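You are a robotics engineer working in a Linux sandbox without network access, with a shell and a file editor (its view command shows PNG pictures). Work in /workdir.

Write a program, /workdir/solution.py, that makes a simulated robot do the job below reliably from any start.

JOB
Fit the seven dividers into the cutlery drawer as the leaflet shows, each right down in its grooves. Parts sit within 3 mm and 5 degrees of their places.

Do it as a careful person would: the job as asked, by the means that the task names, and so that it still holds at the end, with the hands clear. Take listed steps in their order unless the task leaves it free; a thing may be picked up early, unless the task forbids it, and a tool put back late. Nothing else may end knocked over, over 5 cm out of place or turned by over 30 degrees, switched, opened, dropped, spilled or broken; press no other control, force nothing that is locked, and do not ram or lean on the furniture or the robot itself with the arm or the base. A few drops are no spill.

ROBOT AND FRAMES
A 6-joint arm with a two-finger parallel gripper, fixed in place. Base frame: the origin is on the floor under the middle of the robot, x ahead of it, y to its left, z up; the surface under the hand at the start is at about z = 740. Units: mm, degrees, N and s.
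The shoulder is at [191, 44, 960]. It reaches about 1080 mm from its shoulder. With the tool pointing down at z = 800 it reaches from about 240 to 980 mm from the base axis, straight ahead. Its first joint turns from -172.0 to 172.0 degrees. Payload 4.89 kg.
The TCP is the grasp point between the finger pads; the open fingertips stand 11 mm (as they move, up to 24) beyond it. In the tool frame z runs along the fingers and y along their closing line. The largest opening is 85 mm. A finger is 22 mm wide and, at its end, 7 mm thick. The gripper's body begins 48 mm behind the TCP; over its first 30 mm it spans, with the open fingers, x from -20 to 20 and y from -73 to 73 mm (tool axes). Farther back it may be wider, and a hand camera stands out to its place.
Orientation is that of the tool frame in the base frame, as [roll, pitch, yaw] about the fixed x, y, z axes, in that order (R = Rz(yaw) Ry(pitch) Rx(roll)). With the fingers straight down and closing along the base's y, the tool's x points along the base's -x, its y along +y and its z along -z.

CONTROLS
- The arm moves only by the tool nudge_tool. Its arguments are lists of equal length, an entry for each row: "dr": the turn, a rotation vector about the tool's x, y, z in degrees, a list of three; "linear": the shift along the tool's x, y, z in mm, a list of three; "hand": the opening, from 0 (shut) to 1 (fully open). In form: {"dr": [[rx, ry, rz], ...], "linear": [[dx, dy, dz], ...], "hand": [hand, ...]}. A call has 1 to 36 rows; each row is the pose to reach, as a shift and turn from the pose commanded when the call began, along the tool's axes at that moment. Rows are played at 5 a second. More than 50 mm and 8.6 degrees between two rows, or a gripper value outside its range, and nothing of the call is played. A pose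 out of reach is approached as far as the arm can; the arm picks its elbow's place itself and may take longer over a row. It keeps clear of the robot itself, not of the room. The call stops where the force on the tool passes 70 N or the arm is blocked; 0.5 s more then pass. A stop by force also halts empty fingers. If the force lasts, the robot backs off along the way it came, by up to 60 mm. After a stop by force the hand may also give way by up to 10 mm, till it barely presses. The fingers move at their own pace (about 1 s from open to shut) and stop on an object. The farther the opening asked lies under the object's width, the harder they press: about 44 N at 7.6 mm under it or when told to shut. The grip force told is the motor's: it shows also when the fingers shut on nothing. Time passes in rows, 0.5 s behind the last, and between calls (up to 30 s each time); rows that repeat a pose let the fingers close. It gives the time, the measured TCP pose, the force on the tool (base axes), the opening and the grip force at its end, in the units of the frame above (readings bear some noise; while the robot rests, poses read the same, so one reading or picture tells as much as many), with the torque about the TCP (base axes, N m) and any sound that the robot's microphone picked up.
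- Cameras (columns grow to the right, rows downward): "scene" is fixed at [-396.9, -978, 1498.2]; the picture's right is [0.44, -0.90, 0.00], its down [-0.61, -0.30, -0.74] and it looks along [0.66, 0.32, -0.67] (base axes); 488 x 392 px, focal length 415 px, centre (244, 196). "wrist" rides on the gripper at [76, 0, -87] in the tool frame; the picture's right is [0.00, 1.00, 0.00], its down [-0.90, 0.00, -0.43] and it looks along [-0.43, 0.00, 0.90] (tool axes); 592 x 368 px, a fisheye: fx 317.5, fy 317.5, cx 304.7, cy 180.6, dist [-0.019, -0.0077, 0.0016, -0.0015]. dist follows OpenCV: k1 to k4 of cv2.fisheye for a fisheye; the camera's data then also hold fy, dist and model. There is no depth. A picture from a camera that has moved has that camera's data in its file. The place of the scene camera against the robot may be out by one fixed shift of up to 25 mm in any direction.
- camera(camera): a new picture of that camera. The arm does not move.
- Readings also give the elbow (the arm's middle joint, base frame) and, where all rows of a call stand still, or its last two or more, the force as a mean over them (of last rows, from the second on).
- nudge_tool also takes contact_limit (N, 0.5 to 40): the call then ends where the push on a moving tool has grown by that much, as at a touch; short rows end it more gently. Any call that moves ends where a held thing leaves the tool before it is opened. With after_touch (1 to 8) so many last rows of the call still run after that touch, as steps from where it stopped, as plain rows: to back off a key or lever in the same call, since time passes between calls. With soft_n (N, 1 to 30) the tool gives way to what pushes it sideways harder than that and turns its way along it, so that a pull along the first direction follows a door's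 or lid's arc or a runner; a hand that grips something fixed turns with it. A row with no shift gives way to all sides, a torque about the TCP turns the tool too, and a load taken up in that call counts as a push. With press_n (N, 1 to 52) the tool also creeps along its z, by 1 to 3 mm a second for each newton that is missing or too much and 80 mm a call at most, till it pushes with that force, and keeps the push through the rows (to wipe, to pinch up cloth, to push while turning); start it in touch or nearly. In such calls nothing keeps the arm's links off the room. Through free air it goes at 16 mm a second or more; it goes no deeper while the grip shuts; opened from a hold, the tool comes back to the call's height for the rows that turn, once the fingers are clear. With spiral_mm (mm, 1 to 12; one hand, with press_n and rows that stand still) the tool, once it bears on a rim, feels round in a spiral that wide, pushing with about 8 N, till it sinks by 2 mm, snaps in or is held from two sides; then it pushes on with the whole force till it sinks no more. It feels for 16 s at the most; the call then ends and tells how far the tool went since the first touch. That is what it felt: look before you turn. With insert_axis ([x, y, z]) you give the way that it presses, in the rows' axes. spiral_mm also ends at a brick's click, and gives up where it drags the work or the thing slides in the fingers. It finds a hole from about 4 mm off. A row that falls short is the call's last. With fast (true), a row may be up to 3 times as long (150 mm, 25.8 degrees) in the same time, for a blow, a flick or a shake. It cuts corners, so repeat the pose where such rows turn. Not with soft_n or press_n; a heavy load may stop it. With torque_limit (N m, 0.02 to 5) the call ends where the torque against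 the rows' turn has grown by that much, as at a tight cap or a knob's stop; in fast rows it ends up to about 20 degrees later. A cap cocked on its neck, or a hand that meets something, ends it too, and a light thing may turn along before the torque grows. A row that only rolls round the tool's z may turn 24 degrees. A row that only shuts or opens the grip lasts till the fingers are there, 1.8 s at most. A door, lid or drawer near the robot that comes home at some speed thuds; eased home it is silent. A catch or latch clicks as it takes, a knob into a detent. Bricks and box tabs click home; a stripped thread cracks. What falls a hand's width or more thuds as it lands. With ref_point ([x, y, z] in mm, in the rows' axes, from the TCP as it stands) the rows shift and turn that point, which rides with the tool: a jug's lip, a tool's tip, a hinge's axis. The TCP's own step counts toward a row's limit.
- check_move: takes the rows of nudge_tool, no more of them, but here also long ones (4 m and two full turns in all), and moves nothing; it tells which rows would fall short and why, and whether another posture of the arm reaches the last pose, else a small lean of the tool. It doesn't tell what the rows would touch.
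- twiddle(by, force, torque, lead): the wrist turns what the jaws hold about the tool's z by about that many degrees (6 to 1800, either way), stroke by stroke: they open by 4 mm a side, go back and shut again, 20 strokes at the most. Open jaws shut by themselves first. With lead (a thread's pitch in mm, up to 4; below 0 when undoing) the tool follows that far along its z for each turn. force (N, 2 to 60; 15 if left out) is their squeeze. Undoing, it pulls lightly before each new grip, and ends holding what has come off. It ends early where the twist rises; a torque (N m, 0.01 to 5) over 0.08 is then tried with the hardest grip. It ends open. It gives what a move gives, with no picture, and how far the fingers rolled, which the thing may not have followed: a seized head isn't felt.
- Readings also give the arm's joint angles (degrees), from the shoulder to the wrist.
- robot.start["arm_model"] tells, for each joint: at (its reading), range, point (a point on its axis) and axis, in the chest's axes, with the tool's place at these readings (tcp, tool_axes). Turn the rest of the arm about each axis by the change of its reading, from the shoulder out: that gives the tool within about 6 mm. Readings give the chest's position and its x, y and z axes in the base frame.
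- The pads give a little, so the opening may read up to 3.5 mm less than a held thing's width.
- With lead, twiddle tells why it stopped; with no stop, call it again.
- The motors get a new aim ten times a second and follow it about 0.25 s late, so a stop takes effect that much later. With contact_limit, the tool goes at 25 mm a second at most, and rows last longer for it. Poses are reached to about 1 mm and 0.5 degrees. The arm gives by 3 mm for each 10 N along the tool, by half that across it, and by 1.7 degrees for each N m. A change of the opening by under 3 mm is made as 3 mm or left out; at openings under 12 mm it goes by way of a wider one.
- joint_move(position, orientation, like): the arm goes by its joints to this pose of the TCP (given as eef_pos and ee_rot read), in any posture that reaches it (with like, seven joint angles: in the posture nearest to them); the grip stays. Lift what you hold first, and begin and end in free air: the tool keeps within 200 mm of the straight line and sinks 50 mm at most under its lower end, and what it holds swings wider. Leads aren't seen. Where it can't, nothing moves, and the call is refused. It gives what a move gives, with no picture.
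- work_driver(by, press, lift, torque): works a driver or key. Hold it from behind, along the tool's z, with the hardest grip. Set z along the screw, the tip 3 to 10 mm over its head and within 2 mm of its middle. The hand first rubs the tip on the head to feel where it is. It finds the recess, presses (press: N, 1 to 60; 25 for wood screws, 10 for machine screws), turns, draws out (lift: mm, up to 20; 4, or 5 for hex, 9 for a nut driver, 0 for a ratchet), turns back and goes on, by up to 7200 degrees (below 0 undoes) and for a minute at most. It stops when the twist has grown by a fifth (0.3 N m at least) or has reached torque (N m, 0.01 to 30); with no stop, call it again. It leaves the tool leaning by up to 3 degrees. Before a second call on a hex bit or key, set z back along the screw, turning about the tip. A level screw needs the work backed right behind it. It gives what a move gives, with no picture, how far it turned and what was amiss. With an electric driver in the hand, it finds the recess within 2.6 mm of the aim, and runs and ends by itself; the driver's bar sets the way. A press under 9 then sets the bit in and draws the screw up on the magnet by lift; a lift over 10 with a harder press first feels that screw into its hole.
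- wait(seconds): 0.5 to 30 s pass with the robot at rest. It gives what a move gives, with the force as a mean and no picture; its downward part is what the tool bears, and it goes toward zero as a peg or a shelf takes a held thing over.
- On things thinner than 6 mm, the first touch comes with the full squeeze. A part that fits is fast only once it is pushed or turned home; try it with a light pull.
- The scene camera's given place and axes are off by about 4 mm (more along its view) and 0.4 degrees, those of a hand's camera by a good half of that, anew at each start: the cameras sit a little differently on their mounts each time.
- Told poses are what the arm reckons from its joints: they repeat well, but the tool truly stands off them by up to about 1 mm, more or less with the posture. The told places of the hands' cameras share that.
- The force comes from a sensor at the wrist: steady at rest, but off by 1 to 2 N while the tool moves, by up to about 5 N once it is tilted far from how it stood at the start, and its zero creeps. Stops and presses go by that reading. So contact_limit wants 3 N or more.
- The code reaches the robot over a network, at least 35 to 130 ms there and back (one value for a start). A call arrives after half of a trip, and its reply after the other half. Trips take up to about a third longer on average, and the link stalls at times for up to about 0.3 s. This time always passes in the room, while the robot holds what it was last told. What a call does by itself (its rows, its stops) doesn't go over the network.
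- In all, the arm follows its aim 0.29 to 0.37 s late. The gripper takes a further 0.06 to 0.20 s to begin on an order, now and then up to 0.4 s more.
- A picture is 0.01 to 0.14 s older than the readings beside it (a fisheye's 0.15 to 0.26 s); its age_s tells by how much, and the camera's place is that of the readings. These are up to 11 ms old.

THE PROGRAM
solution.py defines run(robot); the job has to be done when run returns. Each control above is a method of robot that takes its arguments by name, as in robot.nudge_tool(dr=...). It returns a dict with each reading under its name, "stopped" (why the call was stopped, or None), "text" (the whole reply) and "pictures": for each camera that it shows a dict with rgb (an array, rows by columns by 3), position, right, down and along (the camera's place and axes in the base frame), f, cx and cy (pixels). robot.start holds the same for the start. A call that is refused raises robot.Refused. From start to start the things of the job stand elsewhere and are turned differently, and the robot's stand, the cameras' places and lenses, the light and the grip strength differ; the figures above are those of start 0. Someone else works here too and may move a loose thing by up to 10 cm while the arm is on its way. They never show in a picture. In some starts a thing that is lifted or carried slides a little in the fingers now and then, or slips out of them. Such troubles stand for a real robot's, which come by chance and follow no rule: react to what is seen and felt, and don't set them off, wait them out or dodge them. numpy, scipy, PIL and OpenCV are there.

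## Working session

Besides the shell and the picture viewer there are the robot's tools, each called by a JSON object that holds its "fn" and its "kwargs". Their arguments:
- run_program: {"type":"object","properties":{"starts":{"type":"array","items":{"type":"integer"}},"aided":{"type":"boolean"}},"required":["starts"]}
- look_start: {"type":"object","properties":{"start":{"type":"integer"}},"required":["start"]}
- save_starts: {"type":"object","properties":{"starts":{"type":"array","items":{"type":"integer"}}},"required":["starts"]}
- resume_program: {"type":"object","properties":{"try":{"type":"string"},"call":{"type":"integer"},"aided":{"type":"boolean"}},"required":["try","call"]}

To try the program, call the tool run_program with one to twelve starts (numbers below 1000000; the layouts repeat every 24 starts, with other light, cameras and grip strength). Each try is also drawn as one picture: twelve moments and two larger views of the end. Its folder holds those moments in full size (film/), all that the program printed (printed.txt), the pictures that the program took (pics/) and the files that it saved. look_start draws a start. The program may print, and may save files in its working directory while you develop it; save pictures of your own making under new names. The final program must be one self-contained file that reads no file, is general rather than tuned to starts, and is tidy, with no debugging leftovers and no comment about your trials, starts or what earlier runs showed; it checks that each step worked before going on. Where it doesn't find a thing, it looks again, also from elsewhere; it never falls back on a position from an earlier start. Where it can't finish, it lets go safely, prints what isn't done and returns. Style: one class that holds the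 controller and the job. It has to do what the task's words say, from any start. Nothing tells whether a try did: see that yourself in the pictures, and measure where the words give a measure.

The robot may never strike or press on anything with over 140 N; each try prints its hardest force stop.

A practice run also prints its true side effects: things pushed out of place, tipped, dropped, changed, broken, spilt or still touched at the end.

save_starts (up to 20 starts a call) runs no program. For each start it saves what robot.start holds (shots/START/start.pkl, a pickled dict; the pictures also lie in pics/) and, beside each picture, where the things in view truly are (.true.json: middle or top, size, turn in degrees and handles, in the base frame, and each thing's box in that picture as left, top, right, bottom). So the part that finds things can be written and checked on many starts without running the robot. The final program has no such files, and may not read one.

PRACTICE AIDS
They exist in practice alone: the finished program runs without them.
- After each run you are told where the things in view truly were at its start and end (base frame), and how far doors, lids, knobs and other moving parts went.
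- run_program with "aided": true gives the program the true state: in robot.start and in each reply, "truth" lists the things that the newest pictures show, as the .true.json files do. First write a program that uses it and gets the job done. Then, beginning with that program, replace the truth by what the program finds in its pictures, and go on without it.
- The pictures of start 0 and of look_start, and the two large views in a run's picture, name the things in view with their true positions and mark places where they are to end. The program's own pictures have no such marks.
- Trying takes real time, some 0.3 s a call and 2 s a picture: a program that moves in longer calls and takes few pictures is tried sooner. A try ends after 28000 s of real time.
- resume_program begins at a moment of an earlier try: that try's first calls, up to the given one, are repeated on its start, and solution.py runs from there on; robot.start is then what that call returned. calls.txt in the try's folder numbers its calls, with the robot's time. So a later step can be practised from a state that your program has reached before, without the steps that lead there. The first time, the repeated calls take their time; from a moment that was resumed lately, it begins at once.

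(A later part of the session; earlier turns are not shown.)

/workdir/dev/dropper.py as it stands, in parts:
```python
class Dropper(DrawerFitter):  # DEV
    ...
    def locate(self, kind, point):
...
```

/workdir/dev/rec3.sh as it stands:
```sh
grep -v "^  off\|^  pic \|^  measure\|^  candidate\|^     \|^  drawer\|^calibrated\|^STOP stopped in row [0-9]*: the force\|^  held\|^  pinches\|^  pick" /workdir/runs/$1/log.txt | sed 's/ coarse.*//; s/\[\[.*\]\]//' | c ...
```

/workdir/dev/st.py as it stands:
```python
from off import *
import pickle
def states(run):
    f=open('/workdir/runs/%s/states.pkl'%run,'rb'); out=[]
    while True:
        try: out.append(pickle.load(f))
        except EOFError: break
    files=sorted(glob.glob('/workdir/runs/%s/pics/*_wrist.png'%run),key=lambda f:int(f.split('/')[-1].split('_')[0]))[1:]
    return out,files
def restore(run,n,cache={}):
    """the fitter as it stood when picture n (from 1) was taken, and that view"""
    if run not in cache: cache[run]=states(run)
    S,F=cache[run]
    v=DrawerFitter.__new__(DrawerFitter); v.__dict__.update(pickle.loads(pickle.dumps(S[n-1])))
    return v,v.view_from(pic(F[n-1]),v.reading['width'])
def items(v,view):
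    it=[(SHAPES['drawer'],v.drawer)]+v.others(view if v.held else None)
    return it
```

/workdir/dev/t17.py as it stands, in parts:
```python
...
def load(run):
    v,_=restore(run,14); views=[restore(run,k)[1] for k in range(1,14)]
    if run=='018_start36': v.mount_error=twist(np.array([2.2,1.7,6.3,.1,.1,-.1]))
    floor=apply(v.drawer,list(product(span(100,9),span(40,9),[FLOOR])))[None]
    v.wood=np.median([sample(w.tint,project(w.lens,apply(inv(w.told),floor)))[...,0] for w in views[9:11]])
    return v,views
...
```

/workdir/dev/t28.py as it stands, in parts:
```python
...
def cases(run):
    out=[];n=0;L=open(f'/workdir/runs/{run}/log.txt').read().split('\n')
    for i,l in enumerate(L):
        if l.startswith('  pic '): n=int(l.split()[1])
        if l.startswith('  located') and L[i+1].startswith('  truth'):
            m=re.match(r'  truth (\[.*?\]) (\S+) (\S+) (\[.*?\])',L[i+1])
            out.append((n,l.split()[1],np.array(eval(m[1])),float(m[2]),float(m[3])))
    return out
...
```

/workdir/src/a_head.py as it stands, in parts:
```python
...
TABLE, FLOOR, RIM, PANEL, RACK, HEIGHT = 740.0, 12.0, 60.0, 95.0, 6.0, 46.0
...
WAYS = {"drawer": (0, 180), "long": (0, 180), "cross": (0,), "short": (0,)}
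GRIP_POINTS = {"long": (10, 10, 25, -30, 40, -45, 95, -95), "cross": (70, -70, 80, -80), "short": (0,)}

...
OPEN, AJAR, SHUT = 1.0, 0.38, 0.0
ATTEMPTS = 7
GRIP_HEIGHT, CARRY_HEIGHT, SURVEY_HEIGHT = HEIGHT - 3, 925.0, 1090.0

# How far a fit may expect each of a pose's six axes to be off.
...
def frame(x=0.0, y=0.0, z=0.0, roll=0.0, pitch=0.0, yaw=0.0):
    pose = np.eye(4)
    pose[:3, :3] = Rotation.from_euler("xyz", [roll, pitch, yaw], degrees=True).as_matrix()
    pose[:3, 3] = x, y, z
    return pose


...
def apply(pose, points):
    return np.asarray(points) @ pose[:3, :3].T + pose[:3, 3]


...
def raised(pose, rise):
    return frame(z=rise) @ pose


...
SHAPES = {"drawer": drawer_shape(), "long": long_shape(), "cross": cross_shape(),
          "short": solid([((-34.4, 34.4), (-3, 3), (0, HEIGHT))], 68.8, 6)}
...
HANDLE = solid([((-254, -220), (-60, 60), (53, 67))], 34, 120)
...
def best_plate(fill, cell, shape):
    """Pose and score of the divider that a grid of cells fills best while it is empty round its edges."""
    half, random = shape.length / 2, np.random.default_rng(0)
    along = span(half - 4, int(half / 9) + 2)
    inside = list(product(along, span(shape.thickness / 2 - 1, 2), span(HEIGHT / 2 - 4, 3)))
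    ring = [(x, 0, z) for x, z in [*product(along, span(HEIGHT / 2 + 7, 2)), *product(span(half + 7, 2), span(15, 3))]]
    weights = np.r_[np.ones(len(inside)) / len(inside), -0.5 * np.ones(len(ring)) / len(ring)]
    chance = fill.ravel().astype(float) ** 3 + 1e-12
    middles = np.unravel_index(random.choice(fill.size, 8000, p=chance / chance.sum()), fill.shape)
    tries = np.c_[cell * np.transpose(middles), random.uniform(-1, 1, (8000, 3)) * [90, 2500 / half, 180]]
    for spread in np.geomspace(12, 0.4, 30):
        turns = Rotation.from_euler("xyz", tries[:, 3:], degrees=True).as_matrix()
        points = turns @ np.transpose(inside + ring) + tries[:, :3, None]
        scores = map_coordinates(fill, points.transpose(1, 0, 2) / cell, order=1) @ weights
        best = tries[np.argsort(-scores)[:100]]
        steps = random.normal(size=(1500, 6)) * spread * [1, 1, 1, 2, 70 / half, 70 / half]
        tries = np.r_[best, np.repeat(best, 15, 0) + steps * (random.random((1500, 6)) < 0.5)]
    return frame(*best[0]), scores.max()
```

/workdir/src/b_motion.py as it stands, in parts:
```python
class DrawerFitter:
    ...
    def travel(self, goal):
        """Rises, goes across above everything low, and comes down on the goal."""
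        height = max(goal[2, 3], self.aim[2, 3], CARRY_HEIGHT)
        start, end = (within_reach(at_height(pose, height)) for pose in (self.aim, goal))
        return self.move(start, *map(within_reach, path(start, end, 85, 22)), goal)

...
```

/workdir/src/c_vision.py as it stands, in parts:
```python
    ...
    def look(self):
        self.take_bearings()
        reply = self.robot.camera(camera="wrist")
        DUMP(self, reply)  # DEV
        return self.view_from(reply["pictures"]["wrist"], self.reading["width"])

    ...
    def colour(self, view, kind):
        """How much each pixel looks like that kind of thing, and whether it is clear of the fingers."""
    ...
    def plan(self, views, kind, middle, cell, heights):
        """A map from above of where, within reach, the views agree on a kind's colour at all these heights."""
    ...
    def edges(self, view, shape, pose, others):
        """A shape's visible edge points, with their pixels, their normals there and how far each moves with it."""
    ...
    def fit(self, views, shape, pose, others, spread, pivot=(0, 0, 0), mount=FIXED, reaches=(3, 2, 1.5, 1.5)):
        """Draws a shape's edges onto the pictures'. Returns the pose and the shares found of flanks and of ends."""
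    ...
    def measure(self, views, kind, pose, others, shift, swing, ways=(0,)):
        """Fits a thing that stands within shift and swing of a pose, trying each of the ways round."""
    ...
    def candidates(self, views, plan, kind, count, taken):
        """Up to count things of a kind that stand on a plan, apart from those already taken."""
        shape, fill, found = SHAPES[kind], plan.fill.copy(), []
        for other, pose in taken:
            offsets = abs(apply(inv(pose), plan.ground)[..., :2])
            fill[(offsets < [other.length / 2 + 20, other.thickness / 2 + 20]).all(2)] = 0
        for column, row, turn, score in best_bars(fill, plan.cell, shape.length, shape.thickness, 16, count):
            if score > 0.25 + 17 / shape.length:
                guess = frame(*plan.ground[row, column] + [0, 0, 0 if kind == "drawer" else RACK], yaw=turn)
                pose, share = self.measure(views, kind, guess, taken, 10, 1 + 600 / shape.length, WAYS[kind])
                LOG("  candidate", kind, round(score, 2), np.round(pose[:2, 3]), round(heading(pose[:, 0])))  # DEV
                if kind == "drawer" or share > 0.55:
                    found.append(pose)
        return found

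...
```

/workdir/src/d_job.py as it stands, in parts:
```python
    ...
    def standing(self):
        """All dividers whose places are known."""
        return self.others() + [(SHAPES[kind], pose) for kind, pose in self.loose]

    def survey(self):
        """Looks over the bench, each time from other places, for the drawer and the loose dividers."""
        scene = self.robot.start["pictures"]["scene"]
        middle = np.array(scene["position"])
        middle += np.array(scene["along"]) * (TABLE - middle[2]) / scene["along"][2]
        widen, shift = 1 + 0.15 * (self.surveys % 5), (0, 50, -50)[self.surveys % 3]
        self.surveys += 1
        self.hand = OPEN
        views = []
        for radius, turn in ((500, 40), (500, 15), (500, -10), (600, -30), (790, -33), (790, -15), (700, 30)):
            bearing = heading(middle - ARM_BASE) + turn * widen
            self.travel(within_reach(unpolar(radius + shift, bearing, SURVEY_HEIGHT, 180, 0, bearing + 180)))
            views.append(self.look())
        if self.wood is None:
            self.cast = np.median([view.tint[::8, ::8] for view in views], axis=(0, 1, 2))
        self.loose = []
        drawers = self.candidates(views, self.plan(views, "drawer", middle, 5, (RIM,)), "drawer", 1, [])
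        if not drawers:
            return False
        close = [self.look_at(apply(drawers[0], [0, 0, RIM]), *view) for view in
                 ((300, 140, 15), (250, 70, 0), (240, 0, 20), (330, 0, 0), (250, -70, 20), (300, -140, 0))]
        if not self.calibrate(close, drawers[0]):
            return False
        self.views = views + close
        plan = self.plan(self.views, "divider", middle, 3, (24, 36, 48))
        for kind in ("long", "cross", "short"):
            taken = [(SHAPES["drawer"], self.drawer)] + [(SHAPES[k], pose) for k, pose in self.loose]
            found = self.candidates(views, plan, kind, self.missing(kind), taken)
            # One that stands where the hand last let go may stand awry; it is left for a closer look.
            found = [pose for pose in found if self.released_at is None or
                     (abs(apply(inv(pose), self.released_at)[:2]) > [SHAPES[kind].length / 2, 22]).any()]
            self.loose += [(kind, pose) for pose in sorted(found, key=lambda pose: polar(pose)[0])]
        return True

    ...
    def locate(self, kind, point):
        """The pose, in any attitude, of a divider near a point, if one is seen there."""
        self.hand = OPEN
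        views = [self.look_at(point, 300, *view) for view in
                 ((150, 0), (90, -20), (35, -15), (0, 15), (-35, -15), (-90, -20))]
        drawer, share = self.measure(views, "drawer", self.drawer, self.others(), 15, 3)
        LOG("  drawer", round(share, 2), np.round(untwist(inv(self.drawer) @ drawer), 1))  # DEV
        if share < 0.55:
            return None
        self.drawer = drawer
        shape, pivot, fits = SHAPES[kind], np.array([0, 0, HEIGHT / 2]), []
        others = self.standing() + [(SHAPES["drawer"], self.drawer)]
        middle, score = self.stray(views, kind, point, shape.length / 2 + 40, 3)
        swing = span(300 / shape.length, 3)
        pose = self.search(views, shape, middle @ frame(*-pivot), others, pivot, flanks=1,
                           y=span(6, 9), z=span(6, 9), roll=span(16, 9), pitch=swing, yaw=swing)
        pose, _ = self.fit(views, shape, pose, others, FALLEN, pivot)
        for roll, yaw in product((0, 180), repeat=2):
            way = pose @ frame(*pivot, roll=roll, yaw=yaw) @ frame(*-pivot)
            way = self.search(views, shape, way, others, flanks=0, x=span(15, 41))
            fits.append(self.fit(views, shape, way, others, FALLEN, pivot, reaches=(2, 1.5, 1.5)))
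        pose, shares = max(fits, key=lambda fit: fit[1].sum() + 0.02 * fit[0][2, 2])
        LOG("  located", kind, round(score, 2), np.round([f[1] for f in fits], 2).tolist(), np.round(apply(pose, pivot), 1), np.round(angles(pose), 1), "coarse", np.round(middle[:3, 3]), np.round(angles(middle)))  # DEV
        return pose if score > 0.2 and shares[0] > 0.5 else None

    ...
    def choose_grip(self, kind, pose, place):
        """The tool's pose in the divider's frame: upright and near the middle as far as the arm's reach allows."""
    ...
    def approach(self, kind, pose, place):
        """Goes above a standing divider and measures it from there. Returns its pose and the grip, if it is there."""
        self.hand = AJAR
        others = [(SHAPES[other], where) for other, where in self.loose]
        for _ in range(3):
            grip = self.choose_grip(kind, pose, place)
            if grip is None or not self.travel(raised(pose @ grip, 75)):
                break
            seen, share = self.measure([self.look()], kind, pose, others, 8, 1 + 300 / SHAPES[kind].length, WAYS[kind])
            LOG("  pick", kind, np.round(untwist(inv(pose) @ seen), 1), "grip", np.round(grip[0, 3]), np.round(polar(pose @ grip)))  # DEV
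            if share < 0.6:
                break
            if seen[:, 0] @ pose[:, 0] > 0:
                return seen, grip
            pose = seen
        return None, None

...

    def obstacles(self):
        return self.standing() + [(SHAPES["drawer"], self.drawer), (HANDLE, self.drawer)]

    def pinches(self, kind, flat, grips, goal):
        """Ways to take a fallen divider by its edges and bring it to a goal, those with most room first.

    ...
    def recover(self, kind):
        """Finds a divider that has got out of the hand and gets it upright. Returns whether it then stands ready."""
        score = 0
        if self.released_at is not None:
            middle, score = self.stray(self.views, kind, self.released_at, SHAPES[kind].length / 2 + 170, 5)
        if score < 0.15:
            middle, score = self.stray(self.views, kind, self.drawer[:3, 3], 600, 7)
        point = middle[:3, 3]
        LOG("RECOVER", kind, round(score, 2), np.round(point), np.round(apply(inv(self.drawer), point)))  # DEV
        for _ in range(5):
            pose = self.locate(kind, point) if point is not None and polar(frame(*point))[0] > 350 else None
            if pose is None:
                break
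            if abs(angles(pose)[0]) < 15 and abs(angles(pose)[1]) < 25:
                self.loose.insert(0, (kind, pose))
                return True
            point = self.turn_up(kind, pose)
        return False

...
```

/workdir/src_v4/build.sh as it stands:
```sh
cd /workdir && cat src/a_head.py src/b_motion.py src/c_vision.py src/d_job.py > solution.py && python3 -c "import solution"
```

```bash
cd /workdir && grep -n -B4 -A8 'measure short \[0.57\]' runs/025_start146/log.txt | grep -v '  off' | cut -c1-200; grep -n -A3 -B1 'measure cross \[0.6[56]\]' runs/025_start13[79]/log.txt | grep -v '  off' | cut -c1-200; grep -n -A12 'seated 14' runs/021_start132/log.txt runs/020_start120/log.txt | grep -v '  off'| cut -c1-200
```

```text
276-  drawer 0.88 [ 0.1 -0.1 -0.   0.  -0.   0. ]
277-  located short 0.47 [[0.87, 0.93], [0.87, 0.93], [0.87, 0.93], [0.87, 0.93]] [ 421.4 -332.5  857.9] [  0.7  -0.2 -53.9] coarse [ 422. -330.  858.] [  0.  -0. -53.]
279-  pic 71
280:  measure short [0.57]
281-  pick short [ 8.6  6.1 -0.   0.  -0.  -0.2] grip 0.0 [491. -43. 878. 179.   0. 126.]
283-  pic 72
284-  held 0.53 0.23 [-1.95 -0.48 -0.   -0.    0.    0.08] 6.0
286-  pic 73
287-  held 0.45 0.46 [-5.500e-01 -4.900e-01 -2.195e+01 -0.000e+00  7.000e-02  2.000e-02] 6.0
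288-TAKE FAILED True True
runs/025_start137/log.txt-124-  pic 28
runs/025_start137/log.txt:125:  measure cross [0.66]
runs/025_start137/log.txt-126-  pick cross [ 1.4  0.3  0.   0.   0.  -0.4] grip 70.0 [873. -96. 789. 180.  -0. 144.]
runs/025_start137/log.txt-128-  pic 29
--
runs/025_start139/log.txt-382-  pic 79
runs/025_start139/log.txt:383:  measure cross [0.65]
runs/025_start139/log.txt-384-  pick cross [-6.5  3.8  0.   0.   0.   2. ] grip -70.0 [ 799.  -54.  789.  180.    0. -177.]
runs/025_start139/log.txt-386-  pic 80
runs/021_start132/log.txt:314:  seated 14.1 [-1.2  3.5 14.9] [0. 0. 0.]
runs/021_start132/log.txt-315-INSERT FAILED
runs/021_start132/log.txt-316-STOP stopped in row 6: the held thing left the tool; the commanded pose is now the measured one e: [-0.4, 0.0, -0.4] | ft_torque: [0.0, -0.07, -0.01] | width: 0.0 | grasp
runs/021_start132/log.txt-318-  pic 61
runs/021_start132/log.txt-319-INSERT FAILED
runs/021_start132/log.txt-320-AGAIN
runs/021_start132/log.txt-322-  pic 62
runs/021_start132/log.txt-324-  pic 63
runs/021_start132/log.txt-326-  pic 64
--
runs/020_start120/log.txt:299:  seated 14.3 [-0.6  2.2 15. ] [ 3.8 -2.   0. ]
runs/020_start120/log.txt-300-INSERT FAILED
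runs/020_start120/log.txt-302-  pic 50
runs/020_start120/log.txt-303-  held 0.81 0.69 [ 0.03 -0.11  4.92 -0.    6.44 -0.02] 5.9
runs/020_start120/log.txt-304-  measure drawer [0.93]
runs/020_start120/log.txt-305-  drawer moved [-0.53  0.15 -0.19  0.    0.   -0.04]
runs/020_start120/log.txt-307-  pic 51
runs/020_start120/log.txt-308-  held 0.81 0.77 [ 0.02 -0.02  0.    0.    0.04  0.05] 5.9
runs/020_start120/log.txt-309-  measure drawer [0.85]
runs/020_start120/log.txt-310-  drawer moved [ 0.44 -0.28  0.1  -0.   -0.    0.01]
runs/020_start120/log.txt-311-     51 0 F [-0.2  0.4  2.1] T [0.29 0.02 0.01] at [-0.5  0.6 51.8]
```

```bash
cd /workdir && grep -h 'located \(cross\|long\)' runs/0{22,23,24,25,32}_start*/log.txt | sed 's/coarse.*//' | python3 -c "
import sys,re
for l in sys.stdin:
    V=re.findall(r'\[([^\[\]]*)\]',l); a=[float(x) for x in V[-1].split()]
    if abs(a[0])<30 or abs(a[0])>150: print(l.split()[1],[round(sum(map(float,v.split(','))),2) for v in V[:4]],[round(x) for x in a])
"; grep -n -A4 'located cross' runs/032_start12/log.txt | grep -v '  off' | cut -c1-220
```

```text
long [0.46, 0.39, 0.46, 0.36] [0, -2, -41]
long [0.53, 0.54, 0.53, 0.58] [179, -2, 50]
long [0.83, 0.69, 0.72, 0.62] [6, -2, -131]
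long [0.54, 0.53, 0.6, 0.53] [-180, -2, 50]
long [0.64, 0.59, 0.63, 0.58] [7, 2, -130]
long [0.73, 0.7, 0.7, 0.61] [4, -1, -131]
long [0.61, 0.58, 0.69, 0.59] [168, 1, -60]
long [1.19, 0.99, 1.15, 0.94] [0, 0, 130]
long [0.6, 0.61, 0.6, 0.64] [-27, 0, -138]
long [0.84, 0.72, 0.76, 0.72] [30, 0, -139]
long [0.73, 0.65, 0.64, 0.64] [5, 6, -137]
long [0.72, 0.76, 0.67, 0.75] [-29, 8, -137]
long [1.1, 0.91, 0.95, 0.92] [0, -1, -139]
long [0.78, 0.73, 0.77, 0.76] [-29, 7, -137]
long [0.71, 0.67, 0.72, 0.69] [153, 6, -137]
long [0.87, 1.05, 0.73, 1.17] [-179, 2, -135]
long [0.94, 0.85, 1.05, 0.86] [2, 7, -136]
long [0.75, 0.78, 0.77, 0.75] [-29, 7, -136]
long [1.36, 1.05, 1.24, 1.0] [1, -1, -137]
long [1.69, 1.18, 1.65, 1.09] [-1, 0, -42]
long [1.16, 1.67, 1.1, 1.62] [1, 0, -41]
cross [1.72, 1.73, 1.28, 1.29] [0, 0, 139]
long [1.76, 1.42, 1.74, 1.37] [-2, -8, -115]
long [1.8, 1.45, 1.76, 1.4] [-2, -8, -115]
long [1.7, 1.24, 1.64, 1.18] [-2, -8, -126]
long [1.72, 1.25, 1.66, 1.18] [-2, -8, -126]
long [1.45, 1.82, 1.38, 1.79] [-9, 14, 28]
long [1.82, 1.33, 1.74, 1.24] [0, 0, -46]
long [1.83, 1.4, 1.79, 1.34] [0, 0, 136]
cross [1.77, 1.77, 1.4, 1.4] [0, 1, 133]
long [1.64, 1.19, 1.56, 1.13] [1, 7, -129]
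long [1.27, 1.75, 1.2, 1.67] [0, 7, -130]
long [1.49, 1.84, 1.44, 1.75] [0, 0, 139]
cross [1.75, 1.75, 1.47, 1.47] [0, 0, 139]
long [1.19, 1.56, 1.14, 1.71] [-180, 0, -24]
long [1.21, 1.56, 1.15, 1.73] [179, 0, -24]
long [1.57, 1.19, 1.77, 1.12] [-180, 0, 156]
long [1.62, 1.27, 1.78, 1.17] [179, 0, -24]
long [1.21, 1.53, 1.11, 1.72] [-180, 0, 156]
long [1.27, 1.65, 1.2, 1.83] [180, 0, -25]
long [1.55, 1.2, 1.77, 1.11] [180, 0, 156]
long [1.25, 1.6, 1.14, 1.79] [-180, 0, 156]
long [1.59, 1.21, 1.75, 1.14] [179, 0, -24]
long [1.25, 1.59, 1.16, 1.77] [-180, 0, 156]
long [1.25, 1.62, 1.19, 1.8] [180, 0, -25]
cross [1.65, 1.65, 1.26, 1.26] [-1, 0, -40]
long [1.71, 1.27, 1.66, 1.19] [-1, -8, -119]
cross [1.8, 1.8, 1.65, 1.65] [-9, 0, -40]
long [1.78, 1.42, 1.7, 1.37] [0, 0, 4]
long [1.78, 1.34, 1.75, 1.28] [0, 0, 135]
cross [1.3, 1.29, 1.48, 1.46] [179, -1, 45]
cross [1.41, 1.41, 1.35, 1.38] [1, 0, -135]
long [1.39, 1.76, 1.35, 1.69] [0, 0, -46]
cross [1.71, 1.71, 1.41, 1.41] [0, 0, -1]
long [1.26, 1.73, 1.2, 1.65] [0, 0, -91]
cross [1.66, 1.67, 1.3, 1.3] [0, 0, -42]
long [1.35, 1.81, 1.28, 1.75] [1, 0, 143]
392:  located cross 0.5 [[0.75, 0.55], [0.75, 0.54], [0.69, 0.79], [0.69, 0.77]] [ 224.2 -534.7  774.9] [178.7  -0.8  44.6] coarse [ 235. -531.  775.] [ 0.  2. 46.]
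393-  truth [321.0, -600.0, 806.0] -135.0 10 [765.0, 846.0] in drawer frame [70.  6. 66.]
394-AGAIN
396-  pic 111
--
452:  located cross 0.5 [[0.77, 0.64], [0.77, 0.64], [0.7, 0.65], [0.7, 0.68]] [ 223.7 -536.1  776.4] [   1.1    0.2 -135. ] coarse [ 234. -532.  775.] [   0.   -2. -133.]
453-  truth [321.0, -600.0, 806.0] -135.0 10 [765.0, 846.0] in drawer frame [70.  6. 66.]
455-  pic 132
456-  measure cross [0.46]
```

```bash
cd /workdir && cp -r src src_v5 && python3 - <<'E'
import re
p='src/d_job.py'; s=open(p).read()
old='''        others = [(SHAPES[other], where) for other, where in self.loose]
        for _ in range(3):
            grip = self.choose_grip(kind, pose, place)
            if grip is None or not self.travel(raised(pose @ grip, 75)):
                break
            seen, share = self.measure([self.look()], kind, pose, others, 8, 1 + 300 / SHAPES[kind].length, WAYS[kind])
'''
new='''        for _ in range(3):
            grip = self.choose_grip(kind, pose, place)
            if grip is None or not self.travel(raised(pose @ grip, 75)):
                break
            # A strip beside the divider may outvote it in the wider search, so the better fit decides.
            views, swing = [self.look()], 1 + 300 / SHAPES[kind].length
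            seen, share = max((self.measure(views, kind, pose, self.obstacles(), shift, swing, WAYS[kind])
                               for shift in (2.5, 8)), key=lambda fit: fit[1])
'''
assert old in s; s=s.replace(old,new)
old='''    def obstacles(self):
        return self.standing() + [(SHAPES["drawer"], self.drawer), (HANDLE, self.drawer)]

'''
assert old in s; s=s.replace(old,'')
old='''    def survey(self):
'''
new='''    def obstacles(self):
        return self.standing() + [(SHAPES["drawer"], self.drawer), (HANDLE, self.drawer)]

    def survey(self):
'''
s=s.replace(old,new)
s=s.replace('+ 0.02 * fit[0][2, 2])','+ 0.04 * fit[0][2, 2])')
open(p,'w').write(s)
p='src/c_vision.py'; s=open(p).read()
old='''                guess = frame(*plan.ground[row, column] + [0, 0, 0 if kind == "drawer" else RACK], yaw=turn)
                pose, share = self.measure(views, kind, guess, taken, 10, 1 + 600 / shape.length, WAYS[kind])
'''
new='''                guesses = [frame(*plan.ground[row, column] + [0, 0, z], yaw=turn) for z in FOOTINGS[kind]]
                pose, share = max((self.measure(views, kind, guess, taken, 10, 1 + 600 / shape.length, WAYS[kind])
                                   for guess in guesses), key=lambda fit: fit[1])
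'''
assert old in s; s=s.replace(old,new)
open(p,'w').write(s)
p='src/a_head.py'; s=open(p).read()
s=s.replace('''GRIP_POINTS =''','''FOOTINGS = {"drawer": (0,), "long": (RACK, 0), "cross": (RACK, 0), "short": (RACK, 0)}
GRIP_POINTS =''')
open(p,'w').write(s)
E
sh src/build.sh; cat dev/t13.py; cat dev/t28.py
```

```text
# offline survey + calibration on stored pictures
from st import *
import sys
for run in sys.argv[1:]:
    n=int(run.split('start')[1])
    v,_=restore(run,7); v.wood=None; v.drawer=None; v.surveys=0; v.mount_error=np.eye(4)
    it=iter([restore(run,k)[1] for k in range(1,14)])
    v.look=lambda: next(it); v.travel=lambda *a: True
    class R: start={'pictures':{'scene':json.load(open('/workdir/runs/%s/pics/000_scene.json'%run))}}
    v.robot=R
    sc=[]
    solution.LOG=lambda *a: sc.append(a[2]) if a[0]=='  candidate' else None
    t0=time.time(); ok=v.survey()
    T=layout(n); o='%s %s wood %.2f'%(run[-2:],ok,v.wood)
    for k,p in [('drawer',v.drawer)]+v.loose:
        t=min([t for t in T if t[0]==k],key=lambda t:norm(t[1]-p[:2,3]))
        per=360 if k in('drawer','long') else 180
        o+=' %s%.0f/%.0f'%(k[0],norm(t[1]-p[:2,3]),(heading(p[:,0])-t[2]+per/2)%per-per/2)
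    print(o,len(v.loose),np.array(sc),round(time.time()-t0))
from st import *
import re
def cases(run):
    out=[];n=0;L=open(f'/workdir/runs/{run}/log.txt').read().split('\n')
    for i,l in enumerate(L):
        if l.startswith('  pic '): n=int(l.split()[1])
        if l.startswith('  located') and L[i+1].startswith('  truth'):
            m=re.match(r'  truth (\[.*?\]) (\S+) (\S+) (\[.*?\])',L[i+1])
            out.append((n,l.split()[1],np.array(eval(m[1])),float(m[2]),float(m[3])))
    return out
def test(run,n,kind,c,yaw,tilt,show=False):
    views=[restore(run,k)[1] for k in range(n-5,n+1)]
    v,_=restore(run,n); v.views=[]
    logs=[]; solution.LOG=lambda *a:logs.append(a)
    t=time.time(); pose=v.locate_in(views,kind,c+[8,-5,0]); a=[l for l in logs if l[0]=='  located'][-1]
    s='%s %3d %-5s true %s yaw %4d tilt %3d | score %.2f %s err %s rpy %s coarse %s %s %s %.0fs'%(run[-11:],n,kind,c,yaw,tilt,a[2],np.round(a[3],2)[:,1],np.round(a[4]-c,1),a[5],a[7]-c,a[8],'' if pose is not None else 'NONE',time.time()-t)
    if pose is not None: s+=' tilt %.0f'%np.degrees(np.arccos(pose[2,2]))
    print(s,flush=True)
    if show and pose is not None:
        ims=[draw(v,w,[(SHAPES[kind],pose)],sc=1) for w in views]
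        cv2.imwrite('/tmp/a.png',np.vstack([np.hstack(ims[:3]),np.hstack(ims[3:])]))
if __name__=='__main__':
    for arg in sys.argv[1:]:
        run,_,ns=arg.partition(':')
        for case in cases(run):
            if not ns or str(case[0]) in ns.split(','): test(run,*case,show=bool(ns))
```

```bash
cd /workdir/dev && cat > t41.py <<'E'
from st import *
import sys
for arg in sys.argv[1:]:
    run,_,k0=arg.partition(':'); k0=int(k0 or 13)
    v,_=restore(run,k0); v.surveys=0
    if k0==13: v.wood=None; v.drawer=None; v.mount_error=np.eye(4)
    it=iter([restore(run,k)[1] for k in range(k0-12,k0+1)])
    v.look=lambda: next(it); v.travel=lambda *a: True
    class R: start={'pictures':{'scene':json.load(open('/workdir/runs/%s/pics/000_scene.json'%run))}}
    v.robot=R
    sc=[]
    solution.LOG=lambda *a: sc.append('%s%.2f'%(a[1][0],max(a[2]))) if a[0]=='  measure' else None
    t0=time.time(); ok=v.survey()
    print(run[-3:],' '.join(sc[1:]),[round(p[2,3]-740) for _,p in v.loose],round(time.time()-t0),flush=True)
E
(python3 t41.py 032_start12:79 $(cd ../runs; ls -d 025_start*) > /tmp/o1.txt 2>&1 &  OMP_NUM_THREADS=1 python3 t41.py $(cd ../runs; ls -d 021_start*) > /tmp/o2.txt 2>&1; wait); cat /tmp/o1.txt /tmp/o2.txt
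```

```text
t12 c0.61 c0.57 s0.57 s0.61 s0.56 s0.51 s0.63 s0.42 s0.56 s0.61 [6, 0, 6, 0, 6] 11
136 l0.75 l0.53 l0.81 l0.53 c0.78 c0.67 s0.90 s0.67 s0.78 s0.67 s0.86 s0.71 s0.80 s0.63 [6, 6, 6, 6, 6, 6, 6] 14
137 l0.83 l0.55 l0.79 l0.54 c0.78 c0.61 s0.93 s0.73 s0.85 s0.63 s0.76 s0.59 s0.91 s0.67 [6, 6, 6, 6, 6, 6, 6] 15
138 l0.83 l0.53 l0.79 l0.53 c0.87 c0.63 s0.79 s0.47 s0.79 s0.48 s0.72 s0.48 s0.75 s0.40 [6, 6, 6, 6, 6, 6, 6] 14
139 l0.88 l0.68 l0.90 l0.67 c0.90 c0.61 s0.87 s0.56 s0.84 s0.64 s0.87 s0.61 s0.85 s0.55 [6, 6, 6, 6, 6, 6, 6] 14
140 l0.82 l0.56 l0.86 l0.54 c0.78 c0.62 s0.81 s0.59 s0.79 s0.47 s0.80 s0.60 s0.87 s0.40 [6, 6, 6, 6, 6, 6, 6] 15
141 l0.79 l0.48 l0.77 l0.51 c0.83 c0.67 s0.75 s0.63 s0.72 s0.61 s0.87 s0.67 s0.87 s0.72 [6, 6, 6, 6, 6, 6, 6] 15
142 l0.60 l0.60 l0.59 l0.64 c0.67 c0.57 s0.80 s0.65 s0.63 s0.55 s0.67 s0.48 s0.74 s0.60 [0, 0, 6, 6, 6, 6, 6] 15
143 l0.79 l0.51 l0.80 l0.51 c0.75 c0.69 s0.88 s0.89 s0.90 s0.71 s0.85 s0.81 s0.91 s0.75 [6, 6, 6, 6, 0, 6, 6] 15
144 l0.77 l0.51 l0.79 l0.49 c0.68 c0.52 s0.70 s0.59 s0.85 s0.45 s0.73 s0.45 s0.82 s0.54 [6, 6, 6, 6, 6, 6, 6] 15
145 l0.82 l0.68 l0.84 l0.63 c0.74 c0.56 s0.75 s0.61 s0.73 s0.57 s0.76 s0.71 s0.74 s0.61 [6, 6, 6, 6, 6, 6, 6] 15
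146 l0.87 l0.53 l0.80 l0.56 c0.86 c0.63 s0.86 s0.70 s0.87 s0.69 s0.75 s0.63 s0.72 s0.57 [6, 6, 6, 6, 6, 6, 6] 14
147 l0.84 l0.64 l0.86 l0.56 c0.81 c0.62 s0.87 s0.69 s0.88 s0.62 s0.89 s0.70 s0.83 s0.64 [6, 6, 6, 6, 6, 6, 6] 15
Traceback (most recent call last):
  File "/workdir/dev/t41.py", line 13, in <module>
    t0=time.time(); ok=v.survey()
                       ~~~~~~~~^^
  File "/workdir/solution.py", line 617, in survey
    found = [pose for pose in found if self.released_at is None or
                                       ^^^^^^^^^^^^^^^^
AttributeError: 'DrawerFitter' object has no attribute 'released_at'
```

```bash
cd /workdir && cp src_v5/c_vision.py src_v5/a_head.py src/ && python3 - <<'E'
p='src/d_job.py'; s=open(p).read()
old='''        self.loose = []
        drawers ='''
new='''        known, self.loose = self.loose, []
        drawers ='''
assert old in s; s=s.replace(old,new)
old='''            # One that stands where the hand last let go may stand awry; it is left for a closer look.
            found = [pose for pose in found if self.released_at is None or
                     (abs(apply(inv(pose), self.released_at)[:2]) > [SHAPES[kind].length / 2, 22]).any()]
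'''
new='''            # One that newly stands near where the hand last let go may stand awry; it is left for a closer look.
            found = [pose for pose in found if self.released_at is None
                     or norm(pose[:2, 3] - self.released_at[:2]) > SHAPES[kind].length / 2 + FALL_RADIUS
                     or any(norm((pose - old)[:2, 3]) < 8 for _, old in known)]
'''
assert old in s; s=s.replace(old,new)
s=s.replace('SHAPES[kind].length / 2 + 170, 5)','SHAPES[kind].length / 2 + FALL_RADIUS, 5)')
open(p,'w').write(s)
p='src/a_head.py'; s=open(p).read()
s=s.replace('''ATTEMPTS = 7
''','''ATTEMPTS = 7
FALL_RADIUS = 170.0
''')
open(p,'w').write(s)
E
sh src/build.sh; grep -h 'calibrated\|  pick' runs/025_start142/log.txt | cut -c1-150; grep -h calibrated runs/025_start*/log.txt | cut -c1-150
```

```text
calibrated [-0.79 -2.6   3.19 -0.2   0.02 -0.25] [ 294.3 -676.3  740. ] [0.87 0.92 0.83 0.89 0.93 0.93]
  pick long [-0.1 -2.1  0.  -0.  -0.   0. ] grip 10.0 [891. -85. 789. 180.   0. 135.]
  pick long [ 0.1 -2.  -0.   0.   0.   0.1] grip -30.0 [894. -89. 789. 180.  -0. 136.]
  pick cross [ 0.7  0.7 -0.   0.  -0.   0.1] grip 70.0 [883. -99. 789. 180.   0. 127.]
  pick short [-2.6 -0.4  0.   0.  -0.  -0.8] grip 0.0 [525. -38. 789. 180.   0. 115.]
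  pick short [-2.3 -0.4 -0.   0.  -0.   0.3] grip 0.0 [552. -34. 789. 180.   0. 114.]
  pick short [-4.4 -1.2  0.   0.  -0.   0.1] grip 0.0 [623. -43. 789. 180.   0. 115.]
  pick short [-3.9 -1.3 -0.   0.  -0.   0. ] grip 0.0 [647. -39. 789. 180.   0. 115.]
calibrated [ 0.28 -0.57 -1.05  0.12  0.01 -0.06] [ 267.6 -651.4  740. ] [0.89 0.89 0.9  0.86 0.9  0.91]
calibrated [-2.51  2.42 -0.7  -0.11  0.06 -0.11] [ 288.7 -564.3  740. ] [0.87 0.92 0.91 0.91 0.91 0.92]
calibrated [-0.23 -1.16  3.11 -0.12  0.21 -0.28] [ 336.3 -557.4  740. ] [0.9  0.95 0.66 0.9  0.91 0.92]
calibrated [ 0.44  1.73 -2.03  0.01 -0.06 -0.13] [ 618.  -373.6  740. ] [0.94 0.96 0.93 0.95 0.94 0.94]
calibrated [ 0.55  1.72 -2.06 -0.01 -0.11 -0.07] [ 618.  -373.8  740. ] [0.93 0.95 0.91 0.95 0.96 0.95]
calibrated [ 0.43  1.86 -2.03  0.02 -0.04 -0.21] [ 618.  -373.9  740. ] [0.94 0.96 0.93 0.97 0.95 0.96]
calibrated [-0.04  1.85 -1.97  0.    0.   -0.2 ] [ 617.9 -373.9  740. ] [0.91 0.96 0.91 0.98 0.93 0.96]
calibrated [ 0.5   1.66 -2.08 -0.03 -0.11  0.03] [ 617.8 -374.1  740. ] [0.91 0.96 0.95 0.95 0.93 0.95]
calibrated [ 0.27  1.53 -2.   -0.04 -0.09  0.09] [ 617.8 -374.2  740. ] [0.94 0.95 0.94 0.95 0.91 0.95]
calibrated [-0.15  1.38 -1.85 -0.07 -0.02  0.08] [ 617.2 -393.1  740. ] [0.61 0.55 0.62 0.62 0.57 0.62]
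calibrated [ 0.48  1.43 -2.11 -0.04 -0.05 -0.24] [ 617.7 -374.3  740. ] [0.94 0.95 0.92 0.97 0.95 0.96]
calibrated [ 0.37  1.9  -2.03  0.01 -0.08 -0.07] [ 617.6 -374.6  740. ] [0.92 0.96 0.94 0.95 0.93 0.94]
calibrated [-0.33 -0.07 -4.2   0.05  0.01 -0.15] [ 328.  -611.8  740. ] [0.88 0.93 0.92 0.91 0.91 0.94]
calibrated [ 1.01  0.71  5.12 -0.02 -0.05  0.23] [ 337.9 -550.   740. ] [0.89 0.88 0.94 0.9  0.92 0.92]
calibrated [-0.79 -2.6   3.19 -0.2   0.02 -0.25] [ 294.3 -676.3  740. ] [0.87 0.92 0.83 0.89 0.93 0.93]
calibrated [ 1.58  1.18 -0.37  0.09 -0.14 -0.04] [ 253.1 -532.   740. ] [0.46 0.48 0.5  0.58 0.44 0.49]
calibrated [-2.01 -0.13 -1.76 -0.14  0.36  0.36] [ 256.9 -535.9  740. ] [0.54 0.53 0.43 0.39 0.49 0.52]
calibrated [-1.18  0.35 -1.75 -0.03  0.23  0.41] [ 257.  -535.9  740. ] [0.58 0.53 0.52 0.31 0.48 0.53]
calibrated [ 0.46 -0.76 -0.79 -0.19 -0.05  0.12] [ 257.5 -536.1  740. ] [0.54 0.4  0.42 0.35 0.46 0.56]
calibrated [ 0.03  2.38  0.24 -0.22 -0.21  0.09] [ 354.5 -621.3  740. ] [0.85 0.89 0.88 0.84 0.94 0.91]
calibrated [ 0.27  2.33  0.09 -0.23 -0.22  0.07] [ 354.5 -621.2  740. ] [0.87 0.92 0.91 0.91 0.9  0.92]
calibrated [ 0.21 -0.74 -2.73 -0.18 -0.02 -0.33] [ 237.2 -680.1  740. ] [0.93 0.96 0.94 0.93 0.96 0.96]
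calibrated [ 0.53 -0.91 -2.79 -0.19 -0.12 -0.11] [ 237.2 -680.   740. ] [0.95 0.95 0.96 0.98 0.97 0.96]
calibrated [ 1.14 -0.57  3.2  -0.12 -0.26 -0.05] [ 322.6 -552.2  740. ] [0.88 0.87 0.92 0.9  0.94 0.92]
calibrated [ 0.82 -0.73  3.09 -0.16 -0.2  -0.11] [ 322.6 -552.1  740. ] [0.87 0.92 0.91 0.96 0.91 0.94]
calibrated [ 0.83  3.16  0.64 -0.07 -0.02  0.19] [ 389.1 -686.3  740. ] [0.92 0.96 0.93 0.95 0.95 0.96]
calibrated [ 0.98  2.91  0.68 -0.11 -0.03 -0.  ] [ 389.1 -686.4  740. ] [0.9  0.95 0.95 0.94 0.96 0.96]
```

```bash
cd /workdir && python3 - <<'E'
p='src/a_head.py'; s=open(p).read()
old='''        scores = map_coordinates(fill, points.transpose(1, 0, 2) / cell, order=1) @ weights
'''
new='''        scores = map_coordinates(fill, points.transpose(1, 0, 2) / cell, order=1) @ weights
        scores *= 1 - 0.5 * np.minimum(((2 * tries[:, :2] / cell / len(fill) - 1) ** 2).sum(1), 1)
'''
assert old in s; s=s.replace(old,new)
s=s.replace('''fills best while it is empty round its edges."""''','''fills best while it is empty round its edges.

    The nearer to the middle of the grid, the likelier it is.
    """''')
open(p,'w').write(s)
E
sh src/build.sh; cd dev; cat > t42.py <<'E'
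from st import *
from t28 import cases
for arg in sys.argv[1:]:
    run,_,ns=arg.partition(':')
    for n,kind,c,yaw,tilt in cases(run):
        if ns and str(n) not in ns.split(','): continue
        it=iter([restore(run,k)[1] for k in range(n-5,n+1)])
        v,_=restore(run,n); v.look_at=lambda *a: next(it)
        logs=[]; solution.LOG=lambda *a:logs.append(a)
        pose=v.locate(kind,c+[8,-5,0]); a=[l for l in logs if l[0]=='  located']
        if a: a=a[-1]; print(run[-7:],n,kind,'tilt',tilt,'score',a[2],np.round(a[3],2).sum(1),'err',np.round(a[4]-c,1),a[5],'' if pose is not None else 'NONE',flush=True)
E
export OMP_NUM_THREADS=1; (python3 t42.py 032_start12 032_start19 > /tmp/o1.txt 2>&1 & python3 t42.py 032_start23 > /tmp/o2.txt 2>&1; wait); cat /tmp/o1.txt /tmp/o2.txt
```

```text
start12 44 long tilt 102.0 score 0.7 [1.35 1.74 1.35 1.67] err [-0.2 -0.4 -0.9] [102.    9.7 -84. ] 
start12 50 long tilt 90.0 score 0.62 [1.34 1.75 1.35 1.65] err [-1.3 -0.1 -0.2] [ 89.9   0.  134.9] 
start12 56 long tilt 0.0 score 0.44 [1.78 1.34 1.74 1.28] err [-1.3 -0.7 -0.5] [  0.4  -0.1 135. ] 
start12 110 cross tilt 10.0 score 0.34 [1.2  1.2  1.07 1.08] err [-94.3  52.7 -28.3] [-13.4  -0.3  44.7] 
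start12 131 cross tilt 10.0 score 0.34 [1.07 1.07 1.03 1.03] err [-97.6  54.5 -34.6] [-22.2  -3.3  45.9] 
start19 44 long tilt 0.0 score 0.52 [1.39 1.77 1.35 1.69] err [ 0.6 -0.4 -0.4] [ -0.   -0.1 -45.7] 
start19 75 cross tilt 91.0 score 0.73 [1.31 1.31 1.62 1.62] err [1.3 0.2 0.1] [ 91.2  -4.6 177.3] 
start19 81 cross tilt 90.0 score 0.71 [1.43 1.43 1.79 1.79] err [ 0.7 -0.6 -0.1] [ 89.7  -0.1 179. ] 
start19 87 cross tilt 0.0 score 0.45 [1.71 1.69 1.4  1.41] err [ 0.6  0.1 -0.6] [-0.1  0.2 -1. ] 
start19 143 short tilt 90.0 score 0.67 [1.38 1.38 1.38 1.39] err [0.8 0.  0.2] [ 89.4 -49.7 -91.4] 
start19 164 short tilt 90.0 score 0.68 [1.38 1.38 1.38 1.38] err [ 1.1 -1.4 -1.3] [-88.  -53.  -93.1] 
start19 185 short tilt 90.0 score 0.68 [1.41 1.42 1.41 1.41] err [ 1.2 -1.8 -1.2] [ 93.1 -53.8 -93.7] 
start23 44 long tilt 0.0 score 0.5 [1.2  1.66 1.25 1.73] err [ 0.8 -0.1  0. ] [  0.2  -0.  -90.9] 
start23 75 cross tilt 94.0 score 0.69 [1.27 1.27 1.69 1.69] err [0.  0.1 0.1] [-93.9   1.  141. ] 
start23 81 cross tilt 90.0 score 0.69 [1.25 1.25 1.67 1.67] err [0.2 0.3 0.2] [ 90.2   0.  138.4] 
start23 87 cross tilt 0.0 score 0.45 [1.67 1.66 1.3  1.29] err [ 0.6  0.3 -0.2] [ -0.1   0.1 137.8] 
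start23 118 short tilt 90.0 score 0.78 [1.78 1.77 1.77 1.78] err [ 0.2  0.2 -0.4] [-89.8   0.4 116.3] 
start23 124 short tilt 90.0 score 0.83 [1.66 1.66 1.66 1.66] err [1.  0.6 0. ] [ 90.   -0.4 138. ] 
start23 130 short tilt 0.0 score 0.5 [1.77 1.77 1.77 1.77] err [ 0.7  0.6 -0.2] [  0.3   0.1 -42.3] 
start23 152 short tilt 0.0 score 0.49 [1.76 1.74 1.75 1.76] err [ 0.7  0.6 -0.4] [  0.4  -0.3 -42.2] 
start23 174 short tilt 0.0 score 0.49 [1.74 1.74 1.74 1.74] err [ 0.7  0.7 -0.3] [ -0.4   0.3 137.7] 
```

```bash
cd /workdir/dev; cat > t43.py <<'E'
from st import *
ims=[]
for k in range(105,111):
    v,w=restore('032_start12',k)
    c,clear=v.colour(w,'divider')
    a=w.lens['rgb'][:,:,::-1]
    ims.append(np.vstack([a,np.dstack([c*255]*3).astype(np.uint8)]))
ims=[cv2.resize(i,None,fx=.7,fy=.7,interpolation=cv2.INTER_AREA) for i in ims]
cv2.imwrite('/tmp/a.png',np.vstack([np.hstack(ims[:3]),np.hstack(ims[3:])]))
E
python3 t43.py
```

```text
(no output)
```

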